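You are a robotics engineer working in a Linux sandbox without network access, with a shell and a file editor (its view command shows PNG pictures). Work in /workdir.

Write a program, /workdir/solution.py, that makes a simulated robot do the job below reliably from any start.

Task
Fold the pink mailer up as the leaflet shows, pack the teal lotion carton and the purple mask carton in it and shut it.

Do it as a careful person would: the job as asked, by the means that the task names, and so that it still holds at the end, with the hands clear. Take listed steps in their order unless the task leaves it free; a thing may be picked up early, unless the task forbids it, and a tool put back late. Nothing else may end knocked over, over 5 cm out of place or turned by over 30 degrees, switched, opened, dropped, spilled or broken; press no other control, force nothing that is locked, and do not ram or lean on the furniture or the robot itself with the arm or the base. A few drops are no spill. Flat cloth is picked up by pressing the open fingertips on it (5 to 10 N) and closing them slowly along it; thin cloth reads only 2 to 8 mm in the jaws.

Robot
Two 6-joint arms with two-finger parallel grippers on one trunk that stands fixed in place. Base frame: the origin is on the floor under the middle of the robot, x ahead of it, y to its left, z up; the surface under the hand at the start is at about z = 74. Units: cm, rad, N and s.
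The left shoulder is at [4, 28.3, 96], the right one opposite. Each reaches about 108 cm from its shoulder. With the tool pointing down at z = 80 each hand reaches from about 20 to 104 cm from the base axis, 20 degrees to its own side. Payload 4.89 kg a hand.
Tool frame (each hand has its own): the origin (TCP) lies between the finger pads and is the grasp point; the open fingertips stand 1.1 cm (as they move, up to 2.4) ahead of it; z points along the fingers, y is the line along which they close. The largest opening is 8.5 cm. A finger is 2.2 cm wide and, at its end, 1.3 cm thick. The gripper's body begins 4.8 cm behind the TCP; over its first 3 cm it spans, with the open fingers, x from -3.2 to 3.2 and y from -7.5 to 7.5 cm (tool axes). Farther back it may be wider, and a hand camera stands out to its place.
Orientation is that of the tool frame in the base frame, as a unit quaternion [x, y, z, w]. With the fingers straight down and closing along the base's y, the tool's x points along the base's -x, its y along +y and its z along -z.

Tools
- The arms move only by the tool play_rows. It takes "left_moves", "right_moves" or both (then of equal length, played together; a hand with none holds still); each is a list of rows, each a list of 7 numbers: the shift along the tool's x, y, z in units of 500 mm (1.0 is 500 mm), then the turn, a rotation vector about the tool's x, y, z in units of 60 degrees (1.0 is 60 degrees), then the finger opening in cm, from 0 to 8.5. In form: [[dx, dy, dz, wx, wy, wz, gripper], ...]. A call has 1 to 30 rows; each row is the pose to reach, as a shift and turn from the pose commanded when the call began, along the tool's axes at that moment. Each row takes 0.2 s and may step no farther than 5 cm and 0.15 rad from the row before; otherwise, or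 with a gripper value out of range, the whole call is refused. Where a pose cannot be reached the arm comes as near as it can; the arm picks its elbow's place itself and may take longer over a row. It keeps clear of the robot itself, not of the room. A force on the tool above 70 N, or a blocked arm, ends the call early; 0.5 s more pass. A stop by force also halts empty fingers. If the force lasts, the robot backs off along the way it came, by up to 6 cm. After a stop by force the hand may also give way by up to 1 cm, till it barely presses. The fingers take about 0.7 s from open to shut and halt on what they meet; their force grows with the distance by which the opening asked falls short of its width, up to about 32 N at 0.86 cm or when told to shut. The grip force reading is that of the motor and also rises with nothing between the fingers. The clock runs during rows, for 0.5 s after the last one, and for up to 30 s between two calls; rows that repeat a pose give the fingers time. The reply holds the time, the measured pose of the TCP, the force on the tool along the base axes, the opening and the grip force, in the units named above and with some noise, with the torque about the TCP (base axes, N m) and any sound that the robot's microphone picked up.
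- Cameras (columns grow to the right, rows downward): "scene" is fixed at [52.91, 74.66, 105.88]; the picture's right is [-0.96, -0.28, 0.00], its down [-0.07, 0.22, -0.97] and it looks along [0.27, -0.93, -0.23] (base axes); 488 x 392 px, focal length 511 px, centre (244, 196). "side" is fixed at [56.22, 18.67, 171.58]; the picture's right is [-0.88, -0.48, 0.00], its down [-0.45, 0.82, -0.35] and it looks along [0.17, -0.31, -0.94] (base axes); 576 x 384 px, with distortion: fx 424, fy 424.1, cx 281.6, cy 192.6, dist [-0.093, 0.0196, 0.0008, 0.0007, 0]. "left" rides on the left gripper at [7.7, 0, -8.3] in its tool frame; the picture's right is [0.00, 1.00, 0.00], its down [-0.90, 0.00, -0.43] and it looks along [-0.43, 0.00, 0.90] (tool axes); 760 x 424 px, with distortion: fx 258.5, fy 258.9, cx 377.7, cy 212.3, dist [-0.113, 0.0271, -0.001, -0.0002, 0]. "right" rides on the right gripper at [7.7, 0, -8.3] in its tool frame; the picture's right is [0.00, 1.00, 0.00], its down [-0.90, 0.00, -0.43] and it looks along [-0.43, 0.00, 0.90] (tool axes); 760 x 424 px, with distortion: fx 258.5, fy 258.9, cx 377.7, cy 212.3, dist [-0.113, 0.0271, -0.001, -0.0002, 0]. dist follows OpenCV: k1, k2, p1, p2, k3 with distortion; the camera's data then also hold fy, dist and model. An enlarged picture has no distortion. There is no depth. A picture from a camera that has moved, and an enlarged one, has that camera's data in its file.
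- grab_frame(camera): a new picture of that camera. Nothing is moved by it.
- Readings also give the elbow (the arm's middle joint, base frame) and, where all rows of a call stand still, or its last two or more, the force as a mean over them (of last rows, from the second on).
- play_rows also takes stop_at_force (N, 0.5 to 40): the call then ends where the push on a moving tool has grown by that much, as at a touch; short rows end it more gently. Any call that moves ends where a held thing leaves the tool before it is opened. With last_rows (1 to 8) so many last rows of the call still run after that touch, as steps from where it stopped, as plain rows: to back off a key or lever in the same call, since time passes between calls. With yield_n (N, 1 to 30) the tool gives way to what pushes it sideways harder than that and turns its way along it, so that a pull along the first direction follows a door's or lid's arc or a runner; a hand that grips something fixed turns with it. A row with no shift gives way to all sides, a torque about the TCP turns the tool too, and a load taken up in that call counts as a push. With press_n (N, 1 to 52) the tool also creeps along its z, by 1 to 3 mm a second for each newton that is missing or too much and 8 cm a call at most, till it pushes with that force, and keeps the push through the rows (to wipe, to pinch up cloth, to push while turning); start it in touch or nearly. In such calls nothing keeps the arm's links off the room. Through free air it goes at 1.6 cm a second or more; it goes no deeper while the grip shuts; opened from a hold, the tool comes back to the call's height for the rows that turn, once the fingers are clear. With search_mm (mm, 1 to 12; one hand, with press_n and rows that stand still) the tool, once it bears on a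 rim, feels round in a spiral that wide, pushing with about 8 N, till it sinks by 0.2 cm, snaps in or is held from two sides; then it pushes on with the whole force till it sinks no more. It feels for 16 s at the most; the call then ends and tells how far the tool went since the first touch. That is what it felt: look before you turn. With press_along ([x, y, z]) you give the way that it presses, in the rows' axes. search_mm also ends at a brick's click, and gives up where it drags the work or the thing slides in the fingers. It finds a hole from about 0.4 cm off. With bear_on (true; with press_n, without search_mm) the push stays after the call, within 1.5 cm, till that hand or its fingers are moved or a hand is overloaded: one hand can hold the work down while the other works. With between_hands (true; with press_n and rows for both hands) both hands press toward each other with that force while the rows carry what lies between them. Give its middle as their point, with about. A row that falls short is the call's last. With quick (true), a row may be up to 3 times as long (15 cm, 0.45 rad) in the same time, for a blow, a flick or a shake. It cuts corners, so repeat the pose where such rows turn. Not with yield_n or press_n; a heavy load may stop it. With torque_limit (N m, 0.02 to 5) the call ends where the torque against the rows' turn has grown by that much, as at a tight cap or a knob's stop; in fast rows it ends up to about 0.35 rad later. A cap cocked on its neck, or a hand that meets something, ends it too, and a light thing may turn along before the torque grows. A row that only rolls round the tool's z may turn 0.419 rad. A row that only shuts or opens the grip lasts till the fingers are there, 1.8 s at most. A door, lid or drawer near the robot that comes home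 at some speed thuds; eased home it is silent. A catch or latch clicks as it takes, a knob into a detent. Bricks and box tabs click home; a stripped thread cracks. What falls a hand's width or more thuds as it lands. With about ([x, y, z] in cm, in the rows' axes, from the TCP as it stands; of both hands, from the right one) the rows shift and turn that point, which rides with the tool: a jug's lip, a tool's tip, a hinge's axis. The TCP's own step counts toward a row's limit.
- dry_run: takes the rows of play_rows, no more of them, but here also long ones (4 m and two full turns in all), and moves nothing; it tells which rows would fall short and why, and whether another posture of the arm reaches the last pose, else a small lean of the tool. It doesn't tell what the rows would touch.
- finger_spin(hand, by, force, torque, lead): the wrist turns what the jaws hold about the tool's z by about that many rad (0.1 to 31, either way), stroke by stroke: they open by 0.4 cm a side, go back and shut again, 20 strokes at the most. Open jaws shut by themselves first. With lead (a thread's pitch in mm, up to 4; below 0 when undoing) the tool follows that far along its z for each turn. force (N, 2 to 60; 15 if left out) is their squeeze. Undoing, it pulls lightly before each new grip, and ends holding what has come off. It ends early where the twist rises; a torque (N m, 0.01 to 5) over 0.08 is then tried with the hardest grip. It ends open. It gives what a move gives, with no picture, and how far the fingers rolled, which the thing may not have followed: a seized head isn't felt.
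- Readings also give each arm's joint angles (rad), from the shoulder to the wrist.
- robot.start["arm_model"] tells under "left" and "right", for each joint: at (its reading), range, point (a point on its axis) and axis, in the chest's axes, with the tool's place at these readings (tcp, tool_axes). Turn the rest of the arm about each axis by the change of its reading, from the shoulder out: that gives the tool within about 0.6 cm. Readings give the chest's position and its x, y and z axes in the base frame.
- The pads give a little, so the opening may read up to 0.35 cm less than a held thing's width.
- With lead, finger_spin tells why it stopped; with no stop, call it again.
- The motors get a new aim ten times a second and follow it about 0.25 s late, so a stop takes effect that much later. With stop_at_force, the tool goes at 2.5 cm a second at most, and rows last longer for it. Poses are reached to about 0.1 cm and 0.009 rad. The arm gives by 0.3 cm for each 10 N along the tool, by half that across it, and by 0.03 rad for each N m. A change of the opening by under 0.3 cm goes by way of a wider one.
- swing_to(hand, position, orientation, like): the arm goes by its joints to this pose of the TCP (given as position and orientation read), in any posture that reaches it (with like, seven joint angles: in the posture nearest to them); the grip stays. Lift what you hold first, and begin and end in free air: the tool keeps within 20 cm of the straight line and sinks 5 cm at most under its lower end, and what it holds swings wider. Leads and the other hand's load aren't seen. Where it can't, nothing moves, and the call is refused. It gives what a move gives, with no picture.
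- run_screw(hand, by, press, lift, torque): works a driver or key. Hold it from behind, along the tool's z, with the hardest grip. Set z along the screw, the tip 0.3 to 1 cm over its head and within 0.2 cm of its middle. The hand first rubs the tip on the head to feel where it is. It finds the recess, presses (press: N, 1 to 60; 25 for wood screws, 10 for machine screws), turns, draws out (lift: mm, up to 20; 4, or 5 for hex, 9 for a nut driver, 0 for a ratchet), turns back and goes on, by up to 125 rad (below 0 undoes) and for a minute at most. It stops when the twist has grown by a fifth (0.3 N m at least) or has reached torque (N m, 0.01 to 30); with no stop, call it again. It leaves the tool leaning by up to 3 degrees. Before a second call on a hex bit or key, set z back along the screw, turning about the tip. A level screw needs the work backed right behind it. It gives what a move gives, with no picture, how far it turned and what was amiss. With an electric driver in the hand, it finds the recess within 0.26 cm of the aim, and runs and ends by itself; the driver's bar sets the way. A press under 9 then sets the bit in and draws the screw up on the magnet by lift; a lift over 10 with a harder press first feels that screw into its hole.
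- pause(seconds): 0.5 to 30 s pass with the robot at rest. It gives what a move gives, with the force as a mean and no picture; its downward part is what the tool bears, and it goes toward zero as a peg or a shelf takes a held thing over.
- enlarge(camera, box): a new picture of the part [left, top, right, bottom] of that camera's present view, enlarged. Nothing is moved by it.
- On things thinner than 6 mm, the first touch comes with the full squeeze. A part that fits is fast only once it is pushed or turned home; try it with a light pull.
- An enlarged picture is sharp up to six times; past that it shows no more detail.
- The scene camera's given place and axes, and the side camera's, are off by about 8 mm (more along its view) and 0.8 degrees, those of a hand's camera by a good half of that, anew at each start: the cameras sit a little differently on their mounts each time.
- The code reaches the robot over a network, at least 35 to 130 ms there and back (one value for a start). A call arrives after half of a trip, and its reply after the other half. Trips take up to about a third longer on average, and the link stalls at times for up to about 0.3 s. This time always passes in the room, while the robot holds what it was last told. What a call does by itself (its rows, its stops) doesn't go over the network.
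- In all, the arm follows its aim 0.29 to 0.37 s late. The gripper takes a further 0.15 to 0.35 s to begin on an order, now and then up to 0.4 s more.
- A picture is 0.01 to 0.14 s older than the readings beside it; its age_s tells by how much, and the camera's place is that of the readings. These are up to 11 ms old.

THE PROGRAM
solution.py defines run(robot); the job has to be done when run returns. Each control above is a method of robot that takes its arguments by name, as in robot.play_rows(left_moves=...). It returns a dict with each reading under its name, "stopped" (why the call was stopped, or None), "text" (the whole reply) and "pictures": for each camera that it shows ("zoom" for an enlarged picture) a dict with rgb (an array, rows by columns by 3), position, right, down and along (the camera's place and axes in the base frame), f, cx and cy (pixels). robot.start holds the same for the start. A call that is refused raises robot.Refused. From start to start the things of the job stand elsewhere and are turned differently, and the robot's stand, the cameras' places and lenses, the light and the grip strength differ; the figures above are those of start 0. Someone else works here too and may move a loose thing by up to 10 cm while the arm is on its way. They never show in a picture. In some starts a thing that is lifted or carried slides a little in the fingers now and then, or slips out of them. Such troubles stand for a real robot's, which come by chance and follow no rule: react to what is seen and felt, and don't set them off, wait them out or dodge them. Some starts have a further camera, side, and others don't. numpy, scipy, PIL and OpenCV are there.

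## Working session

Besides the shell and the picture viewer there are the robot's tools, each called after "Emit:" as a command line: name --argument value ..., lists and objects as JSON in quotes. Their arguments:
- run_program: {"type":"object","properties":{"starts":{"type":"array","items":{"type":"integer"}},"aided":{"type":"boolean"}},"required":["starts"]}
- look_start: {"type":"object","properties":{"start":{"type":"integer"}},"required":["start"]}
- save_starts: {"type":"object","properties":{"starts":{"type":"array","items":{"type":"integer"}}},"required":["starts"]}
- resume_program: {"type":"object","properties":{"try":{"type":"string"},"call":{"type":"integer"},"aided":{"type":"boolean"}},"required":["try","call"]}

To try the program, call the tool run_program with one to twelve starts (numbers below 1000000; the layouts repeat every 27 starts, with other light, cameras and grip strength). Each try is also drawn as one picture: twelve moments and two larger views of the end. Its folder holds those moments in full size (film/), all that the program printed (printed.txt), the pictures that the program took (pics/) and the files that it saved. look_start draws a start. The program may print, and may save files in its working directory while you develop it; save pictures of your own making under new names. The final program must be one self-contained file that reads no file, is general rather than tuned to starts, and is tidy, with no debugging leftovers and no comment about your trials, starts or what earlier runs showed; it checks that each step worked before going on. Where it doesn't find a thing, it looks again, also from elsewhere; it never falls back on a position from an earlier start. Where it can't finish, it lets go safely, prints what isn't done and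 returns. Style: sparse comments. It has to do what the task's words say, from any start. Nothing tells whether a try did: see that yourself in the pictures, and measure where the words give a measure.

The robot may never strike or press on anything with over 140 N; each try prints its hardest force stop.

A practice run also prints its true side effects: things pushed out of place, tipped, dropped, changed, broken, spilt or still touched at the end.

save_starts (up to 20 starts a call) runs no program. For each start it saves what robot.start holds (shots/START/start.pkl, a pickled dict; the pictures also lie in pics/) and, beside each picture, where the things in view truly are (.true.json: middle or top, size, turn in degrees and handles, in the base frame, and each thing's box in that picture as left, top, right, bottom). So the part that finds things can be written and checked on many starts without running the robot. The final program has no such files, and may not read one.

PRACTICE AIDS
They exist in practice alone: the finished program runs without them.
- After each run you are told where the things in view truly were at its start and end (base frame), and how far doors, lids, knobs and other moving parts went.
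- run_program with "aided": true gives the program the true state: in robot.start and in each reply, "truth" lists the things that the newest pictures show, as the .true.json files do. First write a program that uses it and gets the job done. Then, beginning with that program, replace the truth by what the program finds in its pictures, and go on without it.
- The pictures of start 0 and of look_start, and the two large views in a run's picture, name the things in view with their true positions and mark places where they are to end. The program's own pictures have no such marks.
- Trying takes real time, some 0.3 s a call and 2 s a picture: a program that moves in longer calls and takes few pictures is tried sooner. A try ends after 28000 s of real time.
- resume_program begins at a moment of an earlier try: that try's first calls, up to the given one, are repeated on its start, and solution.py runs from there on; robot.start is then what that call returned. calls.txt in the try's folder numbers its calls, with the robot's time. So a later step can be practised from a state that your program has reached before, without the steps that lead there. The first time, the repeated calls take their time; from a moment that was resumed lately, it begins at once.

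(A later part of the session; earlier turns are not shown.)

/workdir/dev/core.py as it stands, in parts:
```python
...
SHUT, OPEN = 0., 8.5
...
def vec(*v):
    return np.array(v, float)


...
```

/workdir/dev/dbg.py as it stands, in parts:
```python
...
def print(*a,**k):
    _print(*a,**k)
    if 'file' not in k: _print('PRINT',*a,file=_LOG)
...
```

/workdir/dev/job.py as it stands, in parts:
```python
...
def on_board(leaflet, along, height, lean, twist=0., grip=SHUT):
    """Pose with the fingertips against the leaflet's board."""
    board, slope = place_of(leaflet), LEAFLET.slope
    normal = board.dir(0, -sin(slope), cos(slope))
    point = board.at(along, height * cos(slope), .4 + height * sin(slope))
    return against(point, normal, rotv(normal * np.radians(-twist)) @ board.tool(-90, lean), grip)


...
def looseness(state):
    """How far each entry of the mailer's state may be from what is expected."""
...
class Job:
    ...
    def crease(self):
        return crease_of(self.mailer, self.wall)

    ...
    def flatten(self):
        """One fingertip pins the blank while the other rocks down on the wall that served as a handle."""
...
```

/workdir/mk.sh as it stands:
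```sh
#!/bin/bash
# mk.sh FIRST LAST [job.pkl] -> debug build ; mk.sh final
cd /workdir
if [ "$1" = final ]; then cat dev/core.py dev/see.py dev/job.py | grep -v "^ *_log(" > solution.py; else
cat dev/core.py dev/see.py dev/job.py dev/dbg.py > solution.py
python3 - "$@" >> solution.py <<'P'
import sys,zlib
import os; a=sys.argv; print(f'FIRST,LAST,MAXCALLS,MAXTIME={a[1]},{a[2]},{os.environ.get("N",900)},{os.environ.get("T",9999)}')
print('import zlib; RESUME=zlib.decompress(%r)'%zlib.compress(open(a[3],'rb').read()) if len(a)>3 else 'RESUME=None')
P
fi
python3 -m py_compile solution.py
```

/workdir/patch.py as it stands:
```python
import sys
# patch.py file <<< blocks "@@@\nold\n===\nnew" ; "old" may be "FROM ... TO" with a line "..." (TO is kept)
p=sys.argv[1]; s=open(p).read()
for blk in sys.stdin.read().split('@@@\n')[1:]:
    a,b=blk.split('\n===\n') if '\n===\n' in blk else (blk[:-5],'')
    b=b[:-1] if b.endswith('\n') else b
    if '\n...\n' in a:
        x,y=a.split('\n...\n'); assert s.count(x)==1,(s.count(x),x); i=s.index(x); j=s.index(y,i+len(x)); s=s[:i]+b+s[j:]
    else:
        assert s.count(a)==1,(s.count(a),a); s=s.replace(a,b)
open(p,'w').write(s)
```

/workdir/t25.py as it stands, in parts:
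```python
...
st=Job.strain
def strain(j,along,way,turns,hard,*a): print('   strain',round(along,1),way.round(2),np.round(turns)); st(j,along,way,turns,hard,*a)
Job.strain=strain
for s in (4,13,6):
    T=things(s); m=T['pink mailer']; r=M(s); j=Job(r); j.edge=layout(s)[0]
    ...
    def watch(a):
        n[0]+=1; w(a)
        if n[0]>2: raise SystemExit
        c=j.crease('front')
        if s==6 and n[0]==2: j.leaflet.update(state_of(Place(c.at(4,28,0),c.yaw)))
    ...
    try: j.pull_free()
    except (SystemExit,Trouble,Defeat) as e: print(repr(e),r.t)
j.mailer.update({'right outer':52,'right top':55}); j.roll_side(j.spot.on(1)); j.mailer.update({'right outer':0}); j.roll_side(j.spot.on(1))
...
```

```bash
cd /workdir && python3 patch.py dev/job.py <<'E'
@@@
BOARD_POSES = [(0, 0, 1), (0, 23, 2.6), (22, 0, 1.4), (40, 0, 1.6)]
FREE =
===
FREE =
@@@
            for lean, twist, height in BOARD_POSES:
                pose, by = on_board(self.leaflet, along, height, lean, twist * side, OPEN), vec(-nearer, 0, 0)                if self
===
            for twist, height in ((23, 2.6), (0, 1)):
                pose, by = on_board(self.leaflet, along, height, 0, twist * side, OPEN), vec(-nearer, 0, 0)
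                if self
E
sed -n '/    def crease(self)/,/    def work_loose/p' dev/job.py | grep -v "_log(" | cut -c1-200; N=1100 T=800 ./mk.sh 0 11
```

```text
    def crease(self):
        return crease_of(self.mailer, self.wall)

    def far_wall(self):
        """The panel to hold the blank by: across from the catch, near the robot and none the worse for an early crease."""
        def merit(crease):
            return crease.dir(0, 1, 0) @ (unit(self.catch_point() - crease.origin) + vec(.5, 0, 0))

        return max(HANDLES, key=lambda wall: merit(crease_of(self.mailer, wall)))

    def skew(self):
        return wrap(self.leaflet['yaw'] - self.crease().yaw)

    def handle(self):
        """Point of the crease from which a pull keeps the blank askew; lying square in the joint, it sticks."""
        crease, half = self.crease(), min(HANDLES[self.wall], 3.5)
        x, y, _ = crease.local(self.catch_point())
        return Place(crease.at(np.clip(x + np.copysign(.29 * y, self.skew()), -half, half), 0, 0), crease.yaw)

    def near_end(self):
        crease = self.crease()
        return Place(crease.at(-HANDLES[self.wall] * np.clip(8 * crease.dir(1, 0, 0)[0], -1, 1), 0, 0), crease.yaw)

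    def see_both(self):
        self.locate(*[{self.wall: angle} for angle in (55, 18) if self.mailer.get(self.wall)])        if not self.see_leaflet(self.views):
            self.leaflet = None
            if not any(self.see_leaflet(self.tour(stops)) for stops in (SURVEY[:1], SECOND_SURVEY)):
                self.leaflet = dict(self.home)
                raise Trouble('the leaflet is not seen')

    def track(self, point):
        """A caught blank may creep by itself: look again and note how fast this point of it goes."""
        before, then = point(), self.seen
        if self.see_mailer(self.look(), good=.4):
            self.speed = (point() - before) / (self.seen - then + .5)
        if np.linalg.norm(self.speed) > 1.3:
            self.speed = np.zeros(3)
            raise Trouble('the mailer has moved')

    def shortfall(self):
        end = self.near_end()
        return end.at(0, -2.4, 0)[0] + abs(end.dir(1.1, 0, 0)[0]) + .5 - self.edge + 5 * self.speed[0]

    def make_room(self, by):
        """Set aside the cartons that blank and stand would meet on this way."""
        x, y = Plan.local(place_of(self.leaflet))
        both = Plan.cover(MAILER, self.mailer) | (np.abs(x) < LEAFLET.width / 2 + 2) & (y > -4) & (y < LEAFLET.depth)
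        swept = np.any([np.roll(both, (2 * t * by[1::-1]).astype(int), (0, 1)) for t in np.linspace(0, 1, 16)], axis=0)
        for carton, state in list(self.cartons.items()):
            if swept[Plan.cover(carton, state)].any():
                self.set_aside(carton, Plan.distance(swept) < 3)

    def draw_out(self):
        """Slide the blank, and the stand with it, until the wall overhangs the table."""
        def aside():
            y = self.crease().origin[1] - self.spot.origin[1]
            return y - np.clip(y, -14, 14)

        self.make_room(vec(-max(self.shortfall(), 0) - 3, -aside(), 0))
        for extra in range(3, 11):
            if not self.catch() or self.shortfall() < 0:
                return
            blank = place_of(self.mailer)
            self.slide(Place(blank.origin - vec(1.1 * self.shortfall() + extra + 14 * max(self.speed[0], 0), aside(), 0), blank.yaw), caught=True)
            self.leaflet.update(state_of(Place(place_of(self.leaflet).origin + place_of(self.mailer).origin - blank.origin, self.leaflet['yaw'])), z=self.top)
            if self.speed[0] > .25 and self.shortfall() < -3:
                return
            self.see_both()
        raise Trouble('the blank does not slide')

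    def take_wall(self, side):
        """Bend the overhanging wall upright and seat the fingertips in its crease, where it cannot pull out."""
        arms, hand = self.arms, HAND[side]
        arms.go(hand, shifted(on_wall(self.near_end().on(side), 3, .2, 50, OPEN), 9 * UP + 3 * self.speed), step=4.5, settle=1)
        self.track(lambda: self.crease().origin)
        frame = Place(self.near_end().origin + 4 * self.speed, self.crease().yaw, side)
        out = max(-.4, (frame.origin[0] + abs(frame.dir(1.1, 0, 0)[0]) + .4 - self.edge) / frame.dir(0, 1, 0)[0] - 3.4)
        if out > 1.1:
            raise Trouble('the blank has crept back onto the table')
        self.mailer[self.wall] = 100        arms.go(hand, on_wall(frame, 3, .2, 50, OPEN))
        arms.go(hand, on_wall(frame, out, .2, 50, OPEN), on_wall(frame, out + .2, 1.5, 50, 7.5), on_wall(frame, 1.2, 1.9, 50), step=.7, settle=2)
        arms.grip(hand, SHUT)
        seat = Place(np.maximum(frame.origin, [self.edge + 2.5, -99, 0]), frame.yaw, side)
        arms.go(hand, on_wall(frame, 0, 3.4, 90), on_wall(seat, 0, 3.4, 90), step=1, turn=.1)
        self.pinch(hand)
        arms.go(hand, on_wall(seat, 0, 3.4, 90, .9), on_wall(seat, 0, 3.4, 90, .9), on_wall(seat, 0, -.15, 90, .9), step=.5, settle=2)
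        self.seat(seat)
        self.move_both(seat.origin - self.near_end().origin)

    def retake_wall(self, frame):
        """Take the raised wall anew, from above or from elsewhere along its crease."""
        arms, hand, wide = self.arms, HAND[frame.side], on_wall(frame, .7, .6, 85, 8)
        across, _, height = frame.local(arms.fingertips(hand))
        arms.go(hand, shifted(wide, frame.dir(across, 0, 0) if height < 3 else 8 * UP), settle=1)
        arms.rest({hand: [arms.aim[hand]]})
        arms.go(hand, wide, on_wall(frame, 0, .2, 90), step=1.5, settle=1)
        self.seat(frame)

    def seat(self, frame):
        self.pinch(HAND[frame.side])
        self.arms.go(HAND[frame.side], on_wall(frame, 0, -.1 if frame.origin[0] > self.edge + 1 else .3, 100), turn=.1)
        self.grasp = frame

    def move_both(self, by):
        for state in (self.mailer, self.leaflet):
            state.update(x=state['x'] + by[0], y=state['y'] + by[1])

    def draw_by(self, distance):
        """Move the held blank, and the stand with it, toward the robot."""
        frame = Place(self.grasp.origin - vec(distance, 0, 0), self.grasp.yaw, self.grasp.side)
        self.arms.go(HAND[frame.side], on_wall(self.grasp, 0, .4, 100), on_wall(frame, 0, .4, 100), step=1.2)
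        self.seat(frame)

    def watch(self, along):
        """Look at blank and stand while one hand holds the wall."""
        arms, side = self.arms, -self.grasp.side
        board = place_of(self.leaflet).on(side)
        beside = 13 + max(board.local(self.grasp.origin)[0], side * along)
        for back in (13, 22):
            pose = tip(board.at(beside + back - 13, -back, 5 + back), board.tool(-35, 28), OPEN)
            if arms.move({HAND[side]: [pose]}, settle=2):
                arms.wait(.5)
            arms.aim[HAND[side]] = (*arms.pose(HAND[side]), OPEN)
            views = self.look(HAND[side])
            if self.see_mailer(views, good=.4) and self.see_leaflet(views):
                return
        raise Trouble('the blank and the stand are not both seen')

    def reach_board(self, along, turns, advance):
        """Pose of the free hand on the board; first draws the work nearer if that is out of reach or the stand far back."""
        side = -self.grasp.side
        least = min(self.grasp.origin[0] - self.edge - 2.5, max(rear_of(self.leaflet) - rear_of(self.home) + 2, 0))
        for nearer in np.arange(least, 15, 1.2):
            for twist, height in ((23, 2.6), (0, 1)):
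                pose, by = on_board(self.leaflet, along, height, 0, twist * side, OPEN), vec(-nearer, 0, 0)
                if self.arms.reaches(HAND[side], *[shifted(swung(pose, self.catch_point(), UP, t), by + advance) for t in (0, min(turns), max(turns))]):
                    if abs(nearer) > .5:
                        self.draw_by(nearer)
                        self.move_both(by)
                    return shifted(pose, by)
        raise Trouble('the leaflet is out of reach')

    def meet_board(self, pose):
        arms, hand, ahead = self.arms, HAND[-self.grasp.side], place_of(self.leaflet).dir(0, 1, 0)
        arms.go(hand, shifted(pose, 6 * UP - ahead), shifted(pose, -1.2 * ahead))
        arms.touch(hand, shifted(pose, 1.5 * ahead), step=.5)
        return arms.aim[hand]

    def leave_board(self, turn):
        """Take the free hand off the board, which it has turned some part of this far."""
        arms, hand, board, catch = self.arms, HAND[-self.grasp.side], place_of(self.leaflet), self.catch_point()
        ahead = rz(turn) @ board.dir(0, 1, 0)
        arms.go(hand, shifted(arms.aim[hand], -1.2 * ahead), shifted(arms.aim[hand], 7 * UP - ahead), step=2)
        self.leaflet.update(state_of(Place(catch + rz(turn * .6) @ (board.origin - catch), board.yaw + turn * .6)))

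    def strain(self, along, way, turns, hard):
        """Draw blank and stand apart along this way while the hand on the board twists the stand through these turns.

        For a hard pull the holding hand presses on the table, which adds friction to its pinch, and the other hand advances.
        Returns the greatest force reached.
        """
        arms, holder, hand = self.arms, HAND[self.grasp.side], HAND[-self.grasp.side]
        stop = self.meet_board(self.reach_board(along, turns, (4.5 if hard else 1) * way))        catch, seated, limit = self.catch_point(), arms.aim[holder], np.clip(self.catch()[1] + 5.5, 7, 8.5 if 
        pressed, press = hard and self.grasp.origin[0] > self.edge + 1, np.interp(self.strength, [38, 56], [46, 26])
        held, aid, swing = (shifted(seated, -press / 40 * UP), 8 + .38 * press, 4) if pressed else (shifted(seated, .3 * UP), 0, 8)
        arms.go(holder, held, step=.5, settle=1)
        turn, drawn, step, phase, pulls = 0, 0, 1.4, 0, []
        while len(pulls) < (50 if hard else 30) and drawn < limit and phase < len(turns):
            twist = np.clip(turns[phase] - turn, -swing, swing)
            turn, drawn = turn + twist, drawn + step
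            if pressed and held[0][2] > seated[0][2] - 3:
                held = shifted(held, np.clip((arms.force(holder)[2] - press) / 25, -.5, .3) * UP)
            stopped = arms.move({holder: [shifted(held, -drawn * way * (not pressed))],
                                 hand: [shifted(swung(stop, catch, UP, turn), drawn * way * pressed)]}, step=.7, turn=.1, settle=2)
            pull, gap = -arms.force(hand) @ way, arms.opening(holder)
            pulls.append(pull)
            if gap > .7 and pull > 25:
                self.strength = np.clip(pull - aid - 3, self.strength - 22, self.strength - 2).clip(30)
            if stopped or not .1 < gap < 1.3 or len(pulls) > 2 and max(pulls[-2:]) < 5:
                break
            wanted = min(self.strength + aid, 62 if hard else 44 + 4 * phase, max(pull, 24) if gap > .6 else 99)
            jammed = phase and -arms.last[hand + '_moment'][2] * np.sign(twist) > .037 * pull > .9
            if jammed or abs(turn - turns[phase]) < .1 and (pull > wanted - 5 or phase and twist or len(pulls) > 6 + 4 * hard):
                phase += 1
                if hard and (jammed or not twist) and arms.wait(6):
                    break
            room = min(wanted + arms.force(hand) @ way, 65 - max(np.linalg.norm(arms.force(h)) for h in HANDS))
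            step = np.clip(room / 18, -.6, 1.1 if pull < 22 else .5 if hard else .9)
        slack = max(-arms.force(hand) @ way, 0) / 16 * way
        by = (slack + arms.aim[holder][0] - held[0]) * [1, 1, 0] * (not pressed)
        arms.move({holder: [arms.aim[holder], shifted(seated, by)], hand: [shifted(arms.aim[hand], -slack * pressed)]}, step=1)
        self.leave_board(turn)
        self.grasp = Place(self.grasp.origin + by, self.grasp.yaw, self.grasp.side)
        self.mailer.update(state_of(Place(place_of(self.mailer).origin + by, self.mailer['yaw'])))
        return max(pulls)

    def work_loose(self, hard):  File "solution.py", line 972
    self.locate(*[{self.wall: angle} for angle in (55, 18) if self.mailer.get(self.wall)])        if not self.see_leaflet(self.views):
                                                                                                                                     ^
SyntaxError: invalid syntax
```

```bash
cd /workdir && python3 - <<'E'
s=open('dev/job.py').read()
for a in ("if self.mailer.get(self.wall)])","self.mailer[self.wall] = 100","(4.5 if hard else 1) * way))"):
    assert a+"        " in s,a
    s=s.replace(a+"        ",a+"\n        ")
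open('dev/job.py','w').write(s)
t=open('t25.py').read()
t=t.replace("np.round(turns)); st(j,along,way,turns,hard,*a)","np.round(turns)); return st(j,along,way,turns,hard,*a)").replace("for s in (4,13,6):","for s in (21,18,14,4,13,6):").replace("j.crease('front')","j.crease()")
t=t.replace("    except (SystemExit,Trouble,Defeat) as e: print(repr(e),r.t)","    except (SystemExit,Trouble,Defeat) as e: print(s,repr(e),r.t)\n    if s==21: j.flatten(); print(looseness(j.mailer))")
open('t25.py','w').write(t)
E
N=1100 T=800 ./mk.sh 0 11; timeout 500 python3 t25.py 2>&1 | cut -c1-170 | tail -52
```

```text
  NOTE draw left front ear 8.7 [0. 0.]
  NOTE draw left front ear -3.9 [0. 0.]
  NOTE held left t 37 [ 60. -13.] [1.2 0. ] skew 29 [-12.3  29.3] str 56
  NOTE regrip
  NOTE soft
   strain 12.8 [ 0.93 -0.36 -0.  ] [  0. -19.   6. -19.   6.  -8.]
  NOTE held left t 65 [57. -9.] [-1.2 -0. ] skew 24 None str 56
{'x': 9, 'y': 9, 'yaw': 20, 'left front ear': 12}
  NOTE draw left front ear 14.4 [0. 0.]
  NOTE draw left front ear -4.4 [0. 0.]
  NOTE held right t 36 [ 56. -15.] [ 1.2 -0. ] skew 20 [-12.2  28.5] str 56
  NOTE regrip
  NOTE soft
   strain 13.8 [ 1.    0.07 -0.  ] [  0.  15. -10.  15. -10.   1.]
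  NOTE held right t 65 [ 50. -13.] [-1.2 -0. ] skew 29 None str 56
  NOTE draw right front ear 11.1 [0. 0.]
  NOTE draw right front ear -2.6 [0. 0.]
  NOTE held left t 38 [66. 14.] [ 1.2 -0. ] skew 12 [ 6.2 26.7] str 56
  NOTE soft
   strain 0.1 [ 0.86 -0.51 -0.  ] [-2. -2. -2. -2. -2. -2.]
  NOTE held left t 62 [59. 18.] [1.2 0. ] skew 11 None str 56
  NOTE draw left front ear 7.6 [0. 0.]
  NOTE draw left front ear -3.8 [0. 0.]
  NOTE held left t 35 [56. -8.] [1.2 0. ] skew 27 [-11.7  27.9] str 56
  NOTE regrip
  NOTE soft
   strain -8.0 [ 1.   -0.08 -0.  ] [  0. -17.   8. -17.   8.  -6.]
  NOTE held left t 65 [50. -5.] [-1.2  0. ] skew 17 None str 56
  NOTE draw front 16.5 [0. 0.]
  NOTE draw front -4.7 [0. 0.]
  NOTE held left t 39 [56. -1.] [ 5.5 -0. ] skew 38 [-6.3 25.3] str 56
  NOTE regrip
  NOTE soft
   strain 15.5 [ 0.93 -0.36 -0.  ] [-11. -28.  -8. -28.  -8. -22.]
  NOTE held left t 71 [50.  5.] [ 1. -0.] skew 26 None str 56
  NOTE draw front 9.1 [0. 0.]
  NOTE draw front -2.6 [0. 0.]
  NOTE held right t 34 [ 56. -10.] [3.8 0. ] skew 16 [-5.6 29.9] str 56
  NOTE soft
   strain 5.8 [ 0.98  0.22 -0.  ] [ 0. 15. -6. 15. -6.  1.]
  NOTE held right t 57 [ 49. -11.] [3.8 0. ] skew 0 [-0.7 28. ] str 56
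  NOTE hard
   strain -4.7 [1.   0.07 0.  ] [10. 10. 10. 10. 10. 10. 10. 10. 10. 10. 10. 10.]
6 SystemExit() 127.20000000000002
ears ok
```

Emit:
run_program --starts '[183,210,237,141,168,195,121,175,153,180,135,157]' --aided true

```text
start 183: the program ran to its end; ended at 366 s after 250 calls; force stops 17, the hardest at 70 N; side effects: none; picture: runs/071_start183/film.png
truly, at the start (base frame, cm): pink mailer middle [79.9, -11.4, 74.2], turned -42.0 degrees; teal lotion carton middle [74.8, 21.8, 74.9], turned 128.0 degrees; pink mailer inside top [80.2, -11.1, 74.4], turned -42.0 degrees; purple mask carton middle [84.3, -35.9, 74.9], turned 76.0 degrees; teal colour bowl middle [70.3, -53.0, 76.6], turned 20.0 degrees; pink mailer front wall middle [74.5, -17.5, 74.1], turned to 0.7 degrees (shut 90.0, open 0.0); pink mailer left inner wall middle [66.0, 0.9, 74.2], turned to 0.1 degrees (shut 90.0, open 0.0); pink mailer left front ear middle [66.5, -10.3, 74.2], turned to 0.2 degrees (shut 90.0, open 0.0); pink mailer right front ear middle [82.6, -24.6, 74.2], turned to 0.3 degrees (shut 90.0, open 0.0); pink mailer left wall top middle [68.5, -1.3, 74.2], turned to 0.0 degrees (shut 90.0, open 0.0); pink mailer left outer wall middle [71.0, -3.5, 74.2], turned to 0.0 degrees (shut 90.0, open 0.0); pink mailer left back ear middle [77.2, 1.7, 74.3], turned to -0.0 degrees (shut 90.0, open 0.0); pink colour bowl middle [87.3, -54.0, 76.6], turned -20.0 degrees; pink mailer right outer wall middle [88.8, -19.3, 74.2], turned to -0.1 degrees (shut 90.0, open 0.0); pink mailer left lid wing middle [83.3, 7.3, 74.2], turned to -0.0 degrees (shut 90.0, open 0.0); pink mailer right wall top middle [91.3, -21.6, 74.2], turned to 0.4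 degrees (shut 90.0, open 0.0)
truly, at the end (base frame, cm): pink mailer middle [70.1, -4.4, 74.2], turned -22.0 degrees; teal lotion carton middle [76.2, 28.0, 74.9], turned 180.0 degrees; pink mailer inside top [70.3, -4.0, 74.4], turned -22.0 degrees; purple mask carton middle [80.3, -40.0, 74.9], turned 0.0 degrees; pink mailer left lid wing middle [67.0, 14.4, 74.3], turned to 0.8 degrees (shut 90.0, open 0.0); pink mailer left front ear middle [57.2, -7.8, 75.0], turned to 20.2 degrees (shut 90.0, open 0.0); pink mailer front wall middle [67.0, -11.9, 74.2], turned to 0.8 degrees (shut 90.0, open 0.0); pink mailer left back ear middle [63.2, 7.1, 74.3], turned to 0.2 degrees (shut 90.0, open 0.0); pink mailer right front ear middle [77.0, -15.9, 74.2], turned to 0.8 degrees (shut 90.0, open 0.0); pink mailer tuck flap middle [79.1, 17.8, 74.2], turned to 0.5 degrees (shut 90.0, open 0.0); teal colour bowl middle [70.3, -53.0, 76.6], turned 20.0 degrees; clamp bar middle [78.0, 44.8, 75.4], turned 0.0 degrees; pink mailer left inner wall middle [52.9, 2.6, 74.1], turned to -0.7 degrees (shut 90.0, open 0.0); pink mailer lid middle [76.2, 10.7, 74.2], turned to -0.3 degrees (shut 90.0, open 0.0); pink mailer left wall top middle [56.0, 1.4, 74.2], turned to -0.7 degrees (shut 90.0, open 0.0); clamp bar middle [78.0, 49.0, 75.4], turned 0.0 degrees
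truly, parts that move: pink mailer front wall turns from 90 (shut) to 0 (open) degrees: 0.7 at the start, -1.4 to 1 on the way, 0.8 at the end; pink mailer left inner wall turns from 90 (shut) to 0 (open) degrees: 0.1 at the start, -0.7 to 0.1 on the way, -0.7 at the end; pink mailer left front ear turns from 90 (shut) to 0 (open) degrees: 0.2 at the start, -0.1 to 99.6 on the way, 20.2 at the end; pink mailer right front ear turns from 90 (shut) to 0 (open) degrees: 0.3 at the start, 0.3 to 2.6 on the way, 0.8 at the end; pink mailer left wall top turns from 90 (shut) to 0 (open) degrees: 0 at the start, -0.7 to 0.1 on the way, -0.7 at the end; pink mailer left outer wall turns from 90 (shut) to 0 (open) degrees: 0 at the start, -0.6 to 0.3 on the way, -0.3 at the end; pink mailer left back ear turns from 90 (shut) to 0 (open) degrees: -0 at the start, -0 to 0.8 on the way, 0.2 at the end; pink mailer right outer wall turns from 90 (shut) to 0 (open) degrees: -0.1 at the start, -1.4 to 0.4 on the way, -0 at the end
free the blank from the leaflet: the leaflet is out of reach
Stopped: could not slide the blank to the edge. Not done: fold the back wall up, fold the front wall up, fold the right ears in, fold the left ears in, lock the left side wall, lock the right side wall, pack the teal lotion carton, pack the purple mask carton, fold the right wing in, fold the left wing in, shut the lid.

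start 210: the program crashed; ended at 802 s after 415 calls; force stops 13, the hardest at 70 N; side effects: care ampoules is still touched; picture: runs/071_start210/film.png
truly, at the start (base frame, cm): pink mailer middle [79.9, -11.4, 74.2], turned -42.0 degrees; teal lotion carton middle [74.8, 21.8, 74.9], turned 128.0 degrees; pink mailer inside top [80.2, -11.1, 74.4], turned -42.0 degrees; purple mask carton middle [84.3, -35.9, 74.9], turned 76.0 degrees; pink mailer left inner wall middle [66.0, 1.0, 74.2], turned to 0.1 degrees (shut 90.0, open 0.0); teal colour bowl middle [70.3, -53.0, 76.6], turned 20.0 degrees; pink mailer left front ear middle [66.5, -10.3, 74.1], turned to 0.2 degrees (shut 90.0, open 0.0); pink mailer front wall middle [74.5, -17.5, 74.1], turned to 0.7 degrees (shut 90.0, open 0.0); pink mailer left wall top middle [68.5, -1.2, 74.2], turned to 0.0 degrees (shut 90.0, open 0.0); pink mailer left outer wall middle [71.0, -3.5, 74.2], turned to 0.0 degrees (shut 90.0, open 0.0); pink mailer right front ear middle [82.6, -24.6, 74.2], turned to 0.3 degrees (shut 90.0, open 0.0); pink mailer left back ear middle [77.2, 1.8, 74.3], turned to -0.0 degrees (shut 90.0, open 0.0); pink mailer left lid wing middle [83.3, 7.3, 74.2], turned to -0.0 degrees (shut 90.0, open 0.0)
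truly, at the end (base frame, cm): pink mailer middle [67.3, 0.3, 74.1], turned -94.0 degrees; teal lotion carton middle [67.7, 17.5, 82.6], turned 176.0 degrees; pink mailer inside top [67.7, 0.3, 74.3], turned -94.0 degrees; purple mask carton middle [82.1, -40.1, 74.9], turned 0.0 degrees; pink mailer left wall top middle [67.9, 8.8, 80.2], turned to 94.7 degrees (shut 90.0, open 0.0); pink mailer left lid wing middle [73.7, 9.8, 85.2], turned to 1.2 degrees (shut 90.0, open 0.0); pink mailer left outer wall middle [67.9, 9.1, 77.2], turned to 89.5 degrees (shut 90.0, open 0.0); pink mailer left front ear middle [64.9, 9.0, 77.2], turned to 89.4 degrees (shut 90.0, open 0.0); pink mailer left inner wall middle [67.9, 8.4, 77.2], turned to 84.6 degrees (shut 90.0, open 0.0); pink mailer left back ear middle [71.0, 8.6, 77.2], turned to 89.4 degrees (shut 90.0, open 0.0); pink mailer lid middle [73.0, -0.1, 85.2], turned to 1.0 degrees (shut 90.0, open 0.0); pink mailer front wall middle [62.0, 0.7, 77.2], turned to 86.5 degrees (shut 90.0, open 0.0); pink mailer back wall middle [72.6, -0.1, 77.2], turned to 86.6 degrees (shut 90.0, open 0.0); pink mailer tuck flap middle [73.3, -0.1, 92.9], turned to 0.6 degrees (shut 90.0, open 0.0); pink mailer right lid wing middle [72.3, -10.0, 85.2], turned to 0.4 degrees (shut 90.0, open 0.0); pink mailer right wall top middle [66.7, -8.2, 80.2], turned to 94.4 degrees (shut 90.0, open 0.0)
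truly, parts that move: pink mailer left inner wall turns from 90 (shut) to 0 (open) degrees: 0.1 at the start, -0.4 to 107.1 on the way, 84.6 at the end; pink mailer left front ear turns from 90 (shut) to 0 (open) degrees: 0.2 at the start, -31.8 to 157.8 on the way, 89.4 at the end; pink mailer front wall turns from 90 (shut) to 0 (open) degrees: 0.7 at the start, -1.8 to 148.5 on the way, 86.5 at the end; pink mailer left wall top turns from 90 (shut) to 0 (open) degrees: 0 at the start, -0.5 to 98.1 on the way, 94.7 at the end; pink mailer left outer wall turns from 90 (shut) to 0 (open) degrees: 0 at the start, -3.2 to 90.4 on the way, 89.5 at the end; pink mailer right front ear turns from 90 (shut) to 0 (open) degrees: 0.3 at the start, -27.8 to 162.2 on the way, 89.4 at the end; pink mailer left back ear turns from 90 (shut) to 0 (open) degrees: -0 at the start, -30.4 to 152.3 on the way, 89.4 at the end; pink mailer left lid wing turns from 90 (shut) to 0 (open) degrees: -0 at the start, -0.9 to 10 on the way, 1.2 at the end
free the blank from the leaflet: a move was stopped: stopped in row 2 (right hand): the force on the tool passed its limit at 70 N (the readings are from after the stop); the commanded pose is now the measured one
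call limit

start 237: the program crashed; ended at 801 s after 491 calls; force stops 16, the hardest at 70 N; side effects: none; picture: runs/071_start237/film.png
truly, at the start (base frame, cm): pink mailer middle [79.9, -11.4, 74.2], turned -42.0 degrees; teal lotion carton middle [74.8, 21.8, 74.9], turned 128.0 degrees; pink mailer inside top [80.2, -11.1, 74.4], turned -42.0 degrees; purple mask carton middle [84.3, -35.9, 74.9], turned 76.0 degrees; teal colour bowl middle [70.3, -53.0, 76.6], turned 20.0 degrees; clamp bar middle [78.0, 44.8, 75.4], turned 0.0 degrees; pink colour bowl middle [87.3, -54.0, 76.6], turned -20.0 degrees; pink mailer left inner wall middle [66.0, 0.9, 74.2], turned to 0.1 degrees (shut 90.0, open 0.0); pink mailer left lid wing middle [83.3, 7.3, 74.2], turned to -0.0 degrees (shut 90.0, open 0.0); pink mailer left back ear middle [77.2, 1.7, 74.3], turned to -0.0 degrees (shut 90.0, open 0.0); pink mailer left wall top middle [68.5, -1.3, 74.2], turned to 0.0 degrees (shut 90.0, open 0.0); clamp bar middle [78.0, 49.0, 75.4], turned 0.0 degrees; bar rest middle [78.0, 49.0, 74.5], turned 0.0 degrees; pink mailer left outer wall middle [71.0, -3.5, 74.2], turned to 0.1 degrees (shut 90.0, open 0.0); pink mailer right front ear middle [82.6, -24.6, 74.2], turned to 0.3 degrees (shut 90.0, open 0.0); clamp bar middle [78.0, 53.2, 75.4], turned 0.0 degrees
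truly, at the end (base frame, cm): pink mailer middle [67.0, 0.0, 74.1], turned -93.0 degrees; teal lotion carton middle [75.8, 27.8, 74.9], turned 180.0 degrees; pink mailer inside top [67.4, -0.1, 74.3], turned -93.0 degrees; purple mask carton middle [80.2, -39.9, 74.9], turned 0.0 degrees; pink mailer front wall middle [61.7, 0.2, 77.2], turned to 86.5 degrees (shut 90.0, open 0.0); pink mailer right front ear middle [63.4, -8.9, 77.2], turned to 74.9 degrees (shut 90.0, open 0.0); pink mailer left front ear middle [64.3, 9.2, 77.2], turned to 73.3 degrees (shut 90.0, open 0.0); pink mailer right back ear middle [70.3, -8.9, 77.6], turned to 85.2 degrees (shut 90.0, open 0.0); pink mailer right outer wall middle [66.4, -11.9, 74.2], turned to 0.3 degrees (shut 90.0, open 0.0); pink mailer left lid wing middle [75.6, 9.5, 84.9], turned to 0.3 degrees (shut 90.0, open 0.0); pink mailer left wall top middle [67.8, 15.2, 74.2], turned to 1.0 degrees (shut 90.0, open 0.0); pink mailer left back ear middle [71.2, 8.3, 77.6], turned to 89.7 degrees (shut 90.0, open 0.0); pink mailer left outer wall middle [67.6, 11.8, 74.2], turned to 0.5 degrees (shut 90.0, open 0.0); pink mailer back wall middle [73.0, -0.3, 77.1], turned to 74.5 degrees (shut 90.0, open 0.0); pink mailer left inner wall middle [68.0, 18.5, 74.4], turned to 1.1 degrees (shut 90.0, open 0.0); pink mailer right wall top middle [66.3, -15.3, 74.2], turned to 1.0 degrees (shut 90.0, open 0.0)
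truly, parts that move: pink mailer left inner wall turns from 90 (shut) to 0 (open) degrees: 0.1 at the start, -0.5 to 1.2 on the way, 1.1 at the end; pink mailer left lid wing turns from 90 (shut) to 0 (open) degrees: -0 at the start, -0.6 to 1.4 on the way, 0.3 at the end; pink mailer left back ear turns from 90 (shut) to 0 (open) degrees: -0 at the start, -27.9 to 154.3 on the way, 89.7 at the end; pink mailer left wall top turns from 90 (shut) to 0 (open) degrees: 0 at the start, -0.5 to 1.2 on the way, 1 at the end; pink mailer left outer wall turns from 90 (shut) to 0 (open) degrees: 0.1 at the start, -1.9 to 1.1 on the way, 0.5 at the end; pink mailer right front ear turns from 90 (shut) to 0 (open) degrees: 0.3 at the start, -28.5 to 160 on the way, 74.9 at the end; pink mailer left front ear turns from 90 (shut) to 0 (open) degrees: 0.2 at the start, -32.7 to 156.1 on the way, 73.3 at the end; pink mailer front wall turns from 90 (shut) to 0 (open) degrees: 0.7 at the start, -1.3 to 148.8 on the way, 86.5 at the end
free the blank from the leaflet: the leaflet is out of reach
call limit

start 141: the program crashed; ended at 802 s after 386 calls; force stops 0; side effects: care mask is still touched; picture: runs/071_start141/film.png
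truly, at the start (base frame, cm): pink mailer middle [69.4, -6.4, 74.2], turned -95.0 degrees; teal lotion carton middle [64.9, 23.5, 74.9], turned 62.0 degrees; pink mailer inside top [69.8, -6.4, 74.4], turned -95.0 degrees; purple mask carton middle [83.8, -29.3, 74.9], turned 132.0 degrees; pink mailer left inner wall middle [71.0, 12.1, 74.4], turned to -0.2 degrees (shut 90.0, open 0.0); clamp bar middle [73.0, 39.8, 75.4], turned 0.0 degrees; teal colour bowl middle [65.3, -58.0, 76.6], turned 20.0 degrees; pink mailer left wall top middle [70.7, 8.9, 74.4], turned to -0.1 degrees (shut 90.0, open 0.0); pink mailer left front ear middle [62.3, 5.0, 74.4], turned to -0.0 degrees (shut 90.0, open 0.0); clamp bar middle [73.0, 44.0, 75.4], turned 0.0 degrees; pink mailer left outer wall middle [70.4, 5.5, 74.4], turned to -0.4 degrees (shut 90.0, open 0.0); bar rest middle [73.0, 44.0, 74.5], turned 0.0 degrees; pink mailer right inner wall middle [67.7, -24.9, 74.2], turned to 0.0 degrees (shut 90.0, open 0.0); pink colour bowl middle [82.3, -59.0, 76.6], turned -20.0 degrees; clamp bar middle [73.0, 48.2, 75.4], turned 0.0 degrees; pink mailer right wall top middle [68.0, -21.6, 74.1], turned to 0.1 degrees (shut 90.0, open 0.0)
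truly, at the end (base frame, cm): pink mailer middle [62.3, -1.8, 74.1], turned -90.0 degrees; teal lotion carton middle [62.8, -1.6, 75.2], turned 0.0 degrees; pink mailer inside top [62.7, -1.8, 74.3], turned -90.0 degrees; purple mask carton middle [61.8, -2.1, 82.4], turned -90.0 degrees; pink mailer lid middle [68.2, -1.8, 85.2], turned to 0.9 degrees (shut 90.0, open 0.0); pink mailer front wall middle [57.0, -1.8, 77.2], turned to 86.9 degrees (shut 90.0, open 0.0); pink mailer back wall middle [67.7, -1.8, 77.2], turned to 85.9 degrees (shut 90.0, open 0.0); pink mailer left wall top middle [62.3, 6.7, 80.2], turned to 93.9 degrees (shut 90.0, open 0.0); pink mailer right wall top middle [62.3, -10.3, 80.2], turned to 94.6 degrees (shut 90.0, open 0.0); pink mailer left inner wall middle [62.3, 6.3, 77.2], turned to 85.4 degrees (shut 90.0, open 0.0); pink mailer right inner wall middle [62.3, -10.0, 77.2], turned to 84.7 degrees (shut 90.0, open 0.0); pink mailer left front ear middle [59.3, 6.7, 77.2], turned to 89.4 degrees (shut 90.0, open 0.0); pink mailer right front ear middle [59.2, -10.3, 77.2], turned to 89.4 degrees (shut 90.0, open 0.0); pink mailer left outer wall middle [62.3, 7.0, 77.2], turned to 89.5 degrees (shut 90.0, open 0.0); pink mailer right outer wall middle [62.3, -10.7, 77.2], turned to 89.5 degrees (shut 90.0, open 0.0); pink mailer left back ear middle [65.4, 6.7, 77.2], turned to 89.4 degrees (shut 90.0, open 0.0)
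truly, parts that move: pink mailer left inner wall turns from 90 (shut) to 0 (open) degrees: -0.2 at the start, -0.2 to 110.3 on the way, 85.4 at the end; pink mailer left wall top turns from 90 (shut) to 0 (open) degrees: -0.1 at the start, -0.2 to 98.7 on the way, 93.9 at the end; pink mailer left front ear turns from 90 (shut) to 0 (open) degrees: -0 at the start, -28.4 to 155.9 on the way, 89.4 at the end; pink mailer left outer wall turns from 90 (shut) to 0 (open) degrees: -0.4 at the start, -3.1 to 90.4 on the way, 89.5 at the end; pink mailer right inner wall turns from 90 (shut) to 0 (open) degrees: 0 at the start, 0 to 110.5 on the way, 84.7 at the end; pink mailer right wall top turns from 90 (shut) to 0 (open) degrees: 0.1 at the start, -0.3 to 98.2 on the way, 94.6 at the end; pink mailer right front ear turns from 90 (shut) to 0 (open) degrees: 0.8 at the start, -28.4 to 164.9 on the way, 89.4 at the end; pink mailer right outer wall turns from 90 (shut) to 0 (open) degrees: 0.6 at the start, -0.6 to 90.5 on the way, 89.5 at the end
pack the teal lotion carton: the teal lotion carton is not in the fingers
call limit

start 168: the program crashed; ended at 800 s after 384 calls; force stops 0; side effects: care box front is still touched; picture: runs/071_start168/film.png
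truly, at the start (base frame, cm): pink mailer middle [69.4, -6.3, 74.2], turned -95.0 degrees; teal lotion carton middle [64.9, 23.5, 74.9], turned 62.0 degrees; pink mailer inside top [69.8, -6.3, 74.4], turned -95.0 degrees; purple mask carton middle [83.8, -29.3, 74.9], turned 132.0 degrees; pink mailer left front ear middle [62.4, 5.1, 74.4], turned to -0.0 degrees (shut 90.0, open 0.0); pink mailer left inner wall middle [71.1, 12.2, 74.3], turned to -0.2 degrees (shut 90.0, open 0.0); pink mailer left wall top middle [70.8, 8.9, 74.3], turned to -0.1 degrees (shut 90.0, open 0.0); teal colour bowl middle [65.3, -58.0, 76.6], turned 20.0 degrees; pink mailer left outer wall middle [70.5, 5.5, 74.3], turned to -0.5 degrees (shut 90.0, open 0.0); pink mailer front wall middle [61.3, -5.6, 74.2], turned to 0.1 degrees (shut 90.0, open 0.0); pink mailer left back ear middle [78.4, 3.7, 74.4], turned to -0.0 degrees (shut 90.0, open 0.0); clamp bar middle [73.0, 39.8, 75.4], turned 0.0 degrees; tint tray middle [67.5, -84.0, 76.6], turned -90.0 degrees; pink mailer right front ear middle [60.4, -16.3, 74.2], turned to 0.8 degrees (shut 90.0, open 0.0); pink mailer back wall middle [77.6, -7.1, 74.2], turned to -0.1 degrees (shut 90.0, open 0.0); clamp bar middle [73.0, 44.0, 75.4], turned 0.0 degrees
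truly, at the end (base frame, cm): pink mailer middle [62.9, -1.9, 74.1], turned -92.0 degrees; teal lotion carton middle [63.4, -1.9, 75.2], turned -2.0 degrees; pink mailer inside top [63.3, -1.9, 74.3], turned -92.0 degrees; purple mask carton middle [62.5, -2.1, 77.0], turned -92.0 degrees; pink mailer front wall middle [57.8, -1.7, 77.2], turned to 91.1 degrees (shut 90.0, open 0.0); pink mailer left front ear middle [60.4, 6.7, 77.0], turned to 89.5 degrees (shut 90.0, open 0.0); pink mailer left wall top middle [63.2, 6.6, 80.3], turned to 88.4 degrees (shut 90.0, open 0.0); pink mailer left inner wall middle [63.2, 6.2, 77.3], turned to 90.9 degrees (shut 90.0, open 0.0); pink mailer left outer wall middle [63.2, 6.9, 77.2], turned to 89.5 degrees (shut 90.0, open 0.0); pink mailer left back ear middle [66.4, 6.5, 77.3], turned to 89.4 degrees (shut 90.0, open 0.0); pink mailer back wall middle [68.4, -2.1, 77.2], turned to 84.1 degrees (shut 90.0, open 0.0); pink mailer right front ear middle [59.7, -10.3, 77.0], turned to 89.5 degrees (shut 90.0, open 0.0); pink mailer lid middle [69.1, -2.2, 85.2], turned to 0.7 degrees (shut 90.0, open 0.0); pink mailer right inner wall middle [62.6, -10.1, 77.3], turned to 88.2 degrees (shut 90.0, open 0.0); pink mailer right wall top middle [62.6, -10.4, 80.2], turned to 91.1 degrees (shut 90.0, open 0.0); pink mailer left lid wing middle [69.5, 7.8, 85.2], turned to 1.3 degrees (shut 90.0, open 0.0)
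truly, parts that move: pink mailer left front ear turns from 90 (shut) to 0 (open) degrees: -0 at the start, -32.4 to 153.6 on the way, 89.5 at the end; pink mailer left inner wall turns from 90 (shut) to 0 (open) degrees: -0.2 at the start, -0.2 to 108.7 on the way, 90.9 at the end; pink mailer left wall top turns from 90 (shut) to 0 (open) degrees: -0.1 at the start, -0.2 to 89.1 on the way, 88.4 at the end; pink mailer left outer wall turns from 90 (shut) to 0 (open) degrees: -0.5 at the start, -3.2 to 90.4 on the way, 89.5 at the end; pink mailer front wall turns from 90 (shut) to 0 (open) degrees: 0.1 at the start, -0 to 149.7 on the way, 91.1 at the end; pink mailer left back ear turns from 90 (shut) to 0 (open) degrees: -0 at the start, -27.8 to 149.8 on the way, 89.4 at the end; pink mailer right front ear turns from 90 (shut) to 0 (open) degrees: 0.8 at the start, -32.4 to 155.8 on the way, 89.5 at the end; pink mailer back wall turns from 90 (shut) to 0 (open) degrees: -0.1 at the start, -1.1 to 148.1 on the way, 84.1 at the end
call limit

start 195: the program crashed; ended at 801 s after 400 calls; force stops 0; side effects: none; picture: runs/071_start195/film.png
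truly, at the start (base frame, cm): pink mailer middle [69.4, -6.4, 74.3], turned -95.0 degrees; teal lotion carton middle [64.9, 23.5, 74.9], turned 62.0 degrees; pink mailer inside top [69.8, -6.4, 74.4], turned -95.0 degrees; purple mask carton middle [83.8, -29.3, 74.9], turned 132.0 degrees; pink mailer right inner wall middle [67.8, -24.9, 74.2], turned to 0.1 degrees (shut 90.0, open 0.0); pink mailer right wall top middle [68.0, -21.6, 74.2], turned to 0.1 degrees (shut 90.0, open 0.0); pink mailer right outer wall middle [68.3, -18.2, 74.2], turned to 0.7 degrees (shut 90.0, open 0.0); teal colour bowl middle [65.3, -58.0, 76.6], turned 20.0 degrees; pink mailer right front ear middle [60.4, -16.4, 74.2], turned to 0.8 degrees (shut 90.0, open 0.0); pink mailer right back ear middle [76.5, -17.8, 74.2], turned to 1.0 degrees (shut 90.0, open 0.0); pink colour bowl middle [82.3, -59.0, 76.6], turned -20.0 degrees; pink mailer left front ear middle [62.3, 5.0, 74.4], turned to -0.0 degrees (shut 90.0, open 0.0); pink mailer right lid wing middle [84.7, -17.7, 74.2], turned to 1.0 degrees (shut 90.0, open 0.0); pink mailer left inner wall middle [71.0, 12.1, 74.4], turned to -0.2 degrees (shut 90.0, open 0.0); pink mailer front wall middle [61.2, -5.7, 74.3], turned to 0.1 degrees (shut 90.0, open 0.0); pink mailer left wall top middle [70.7, 8.8, 74.4], turned to -0.2 degrees (shut 90.0, open 0.0)
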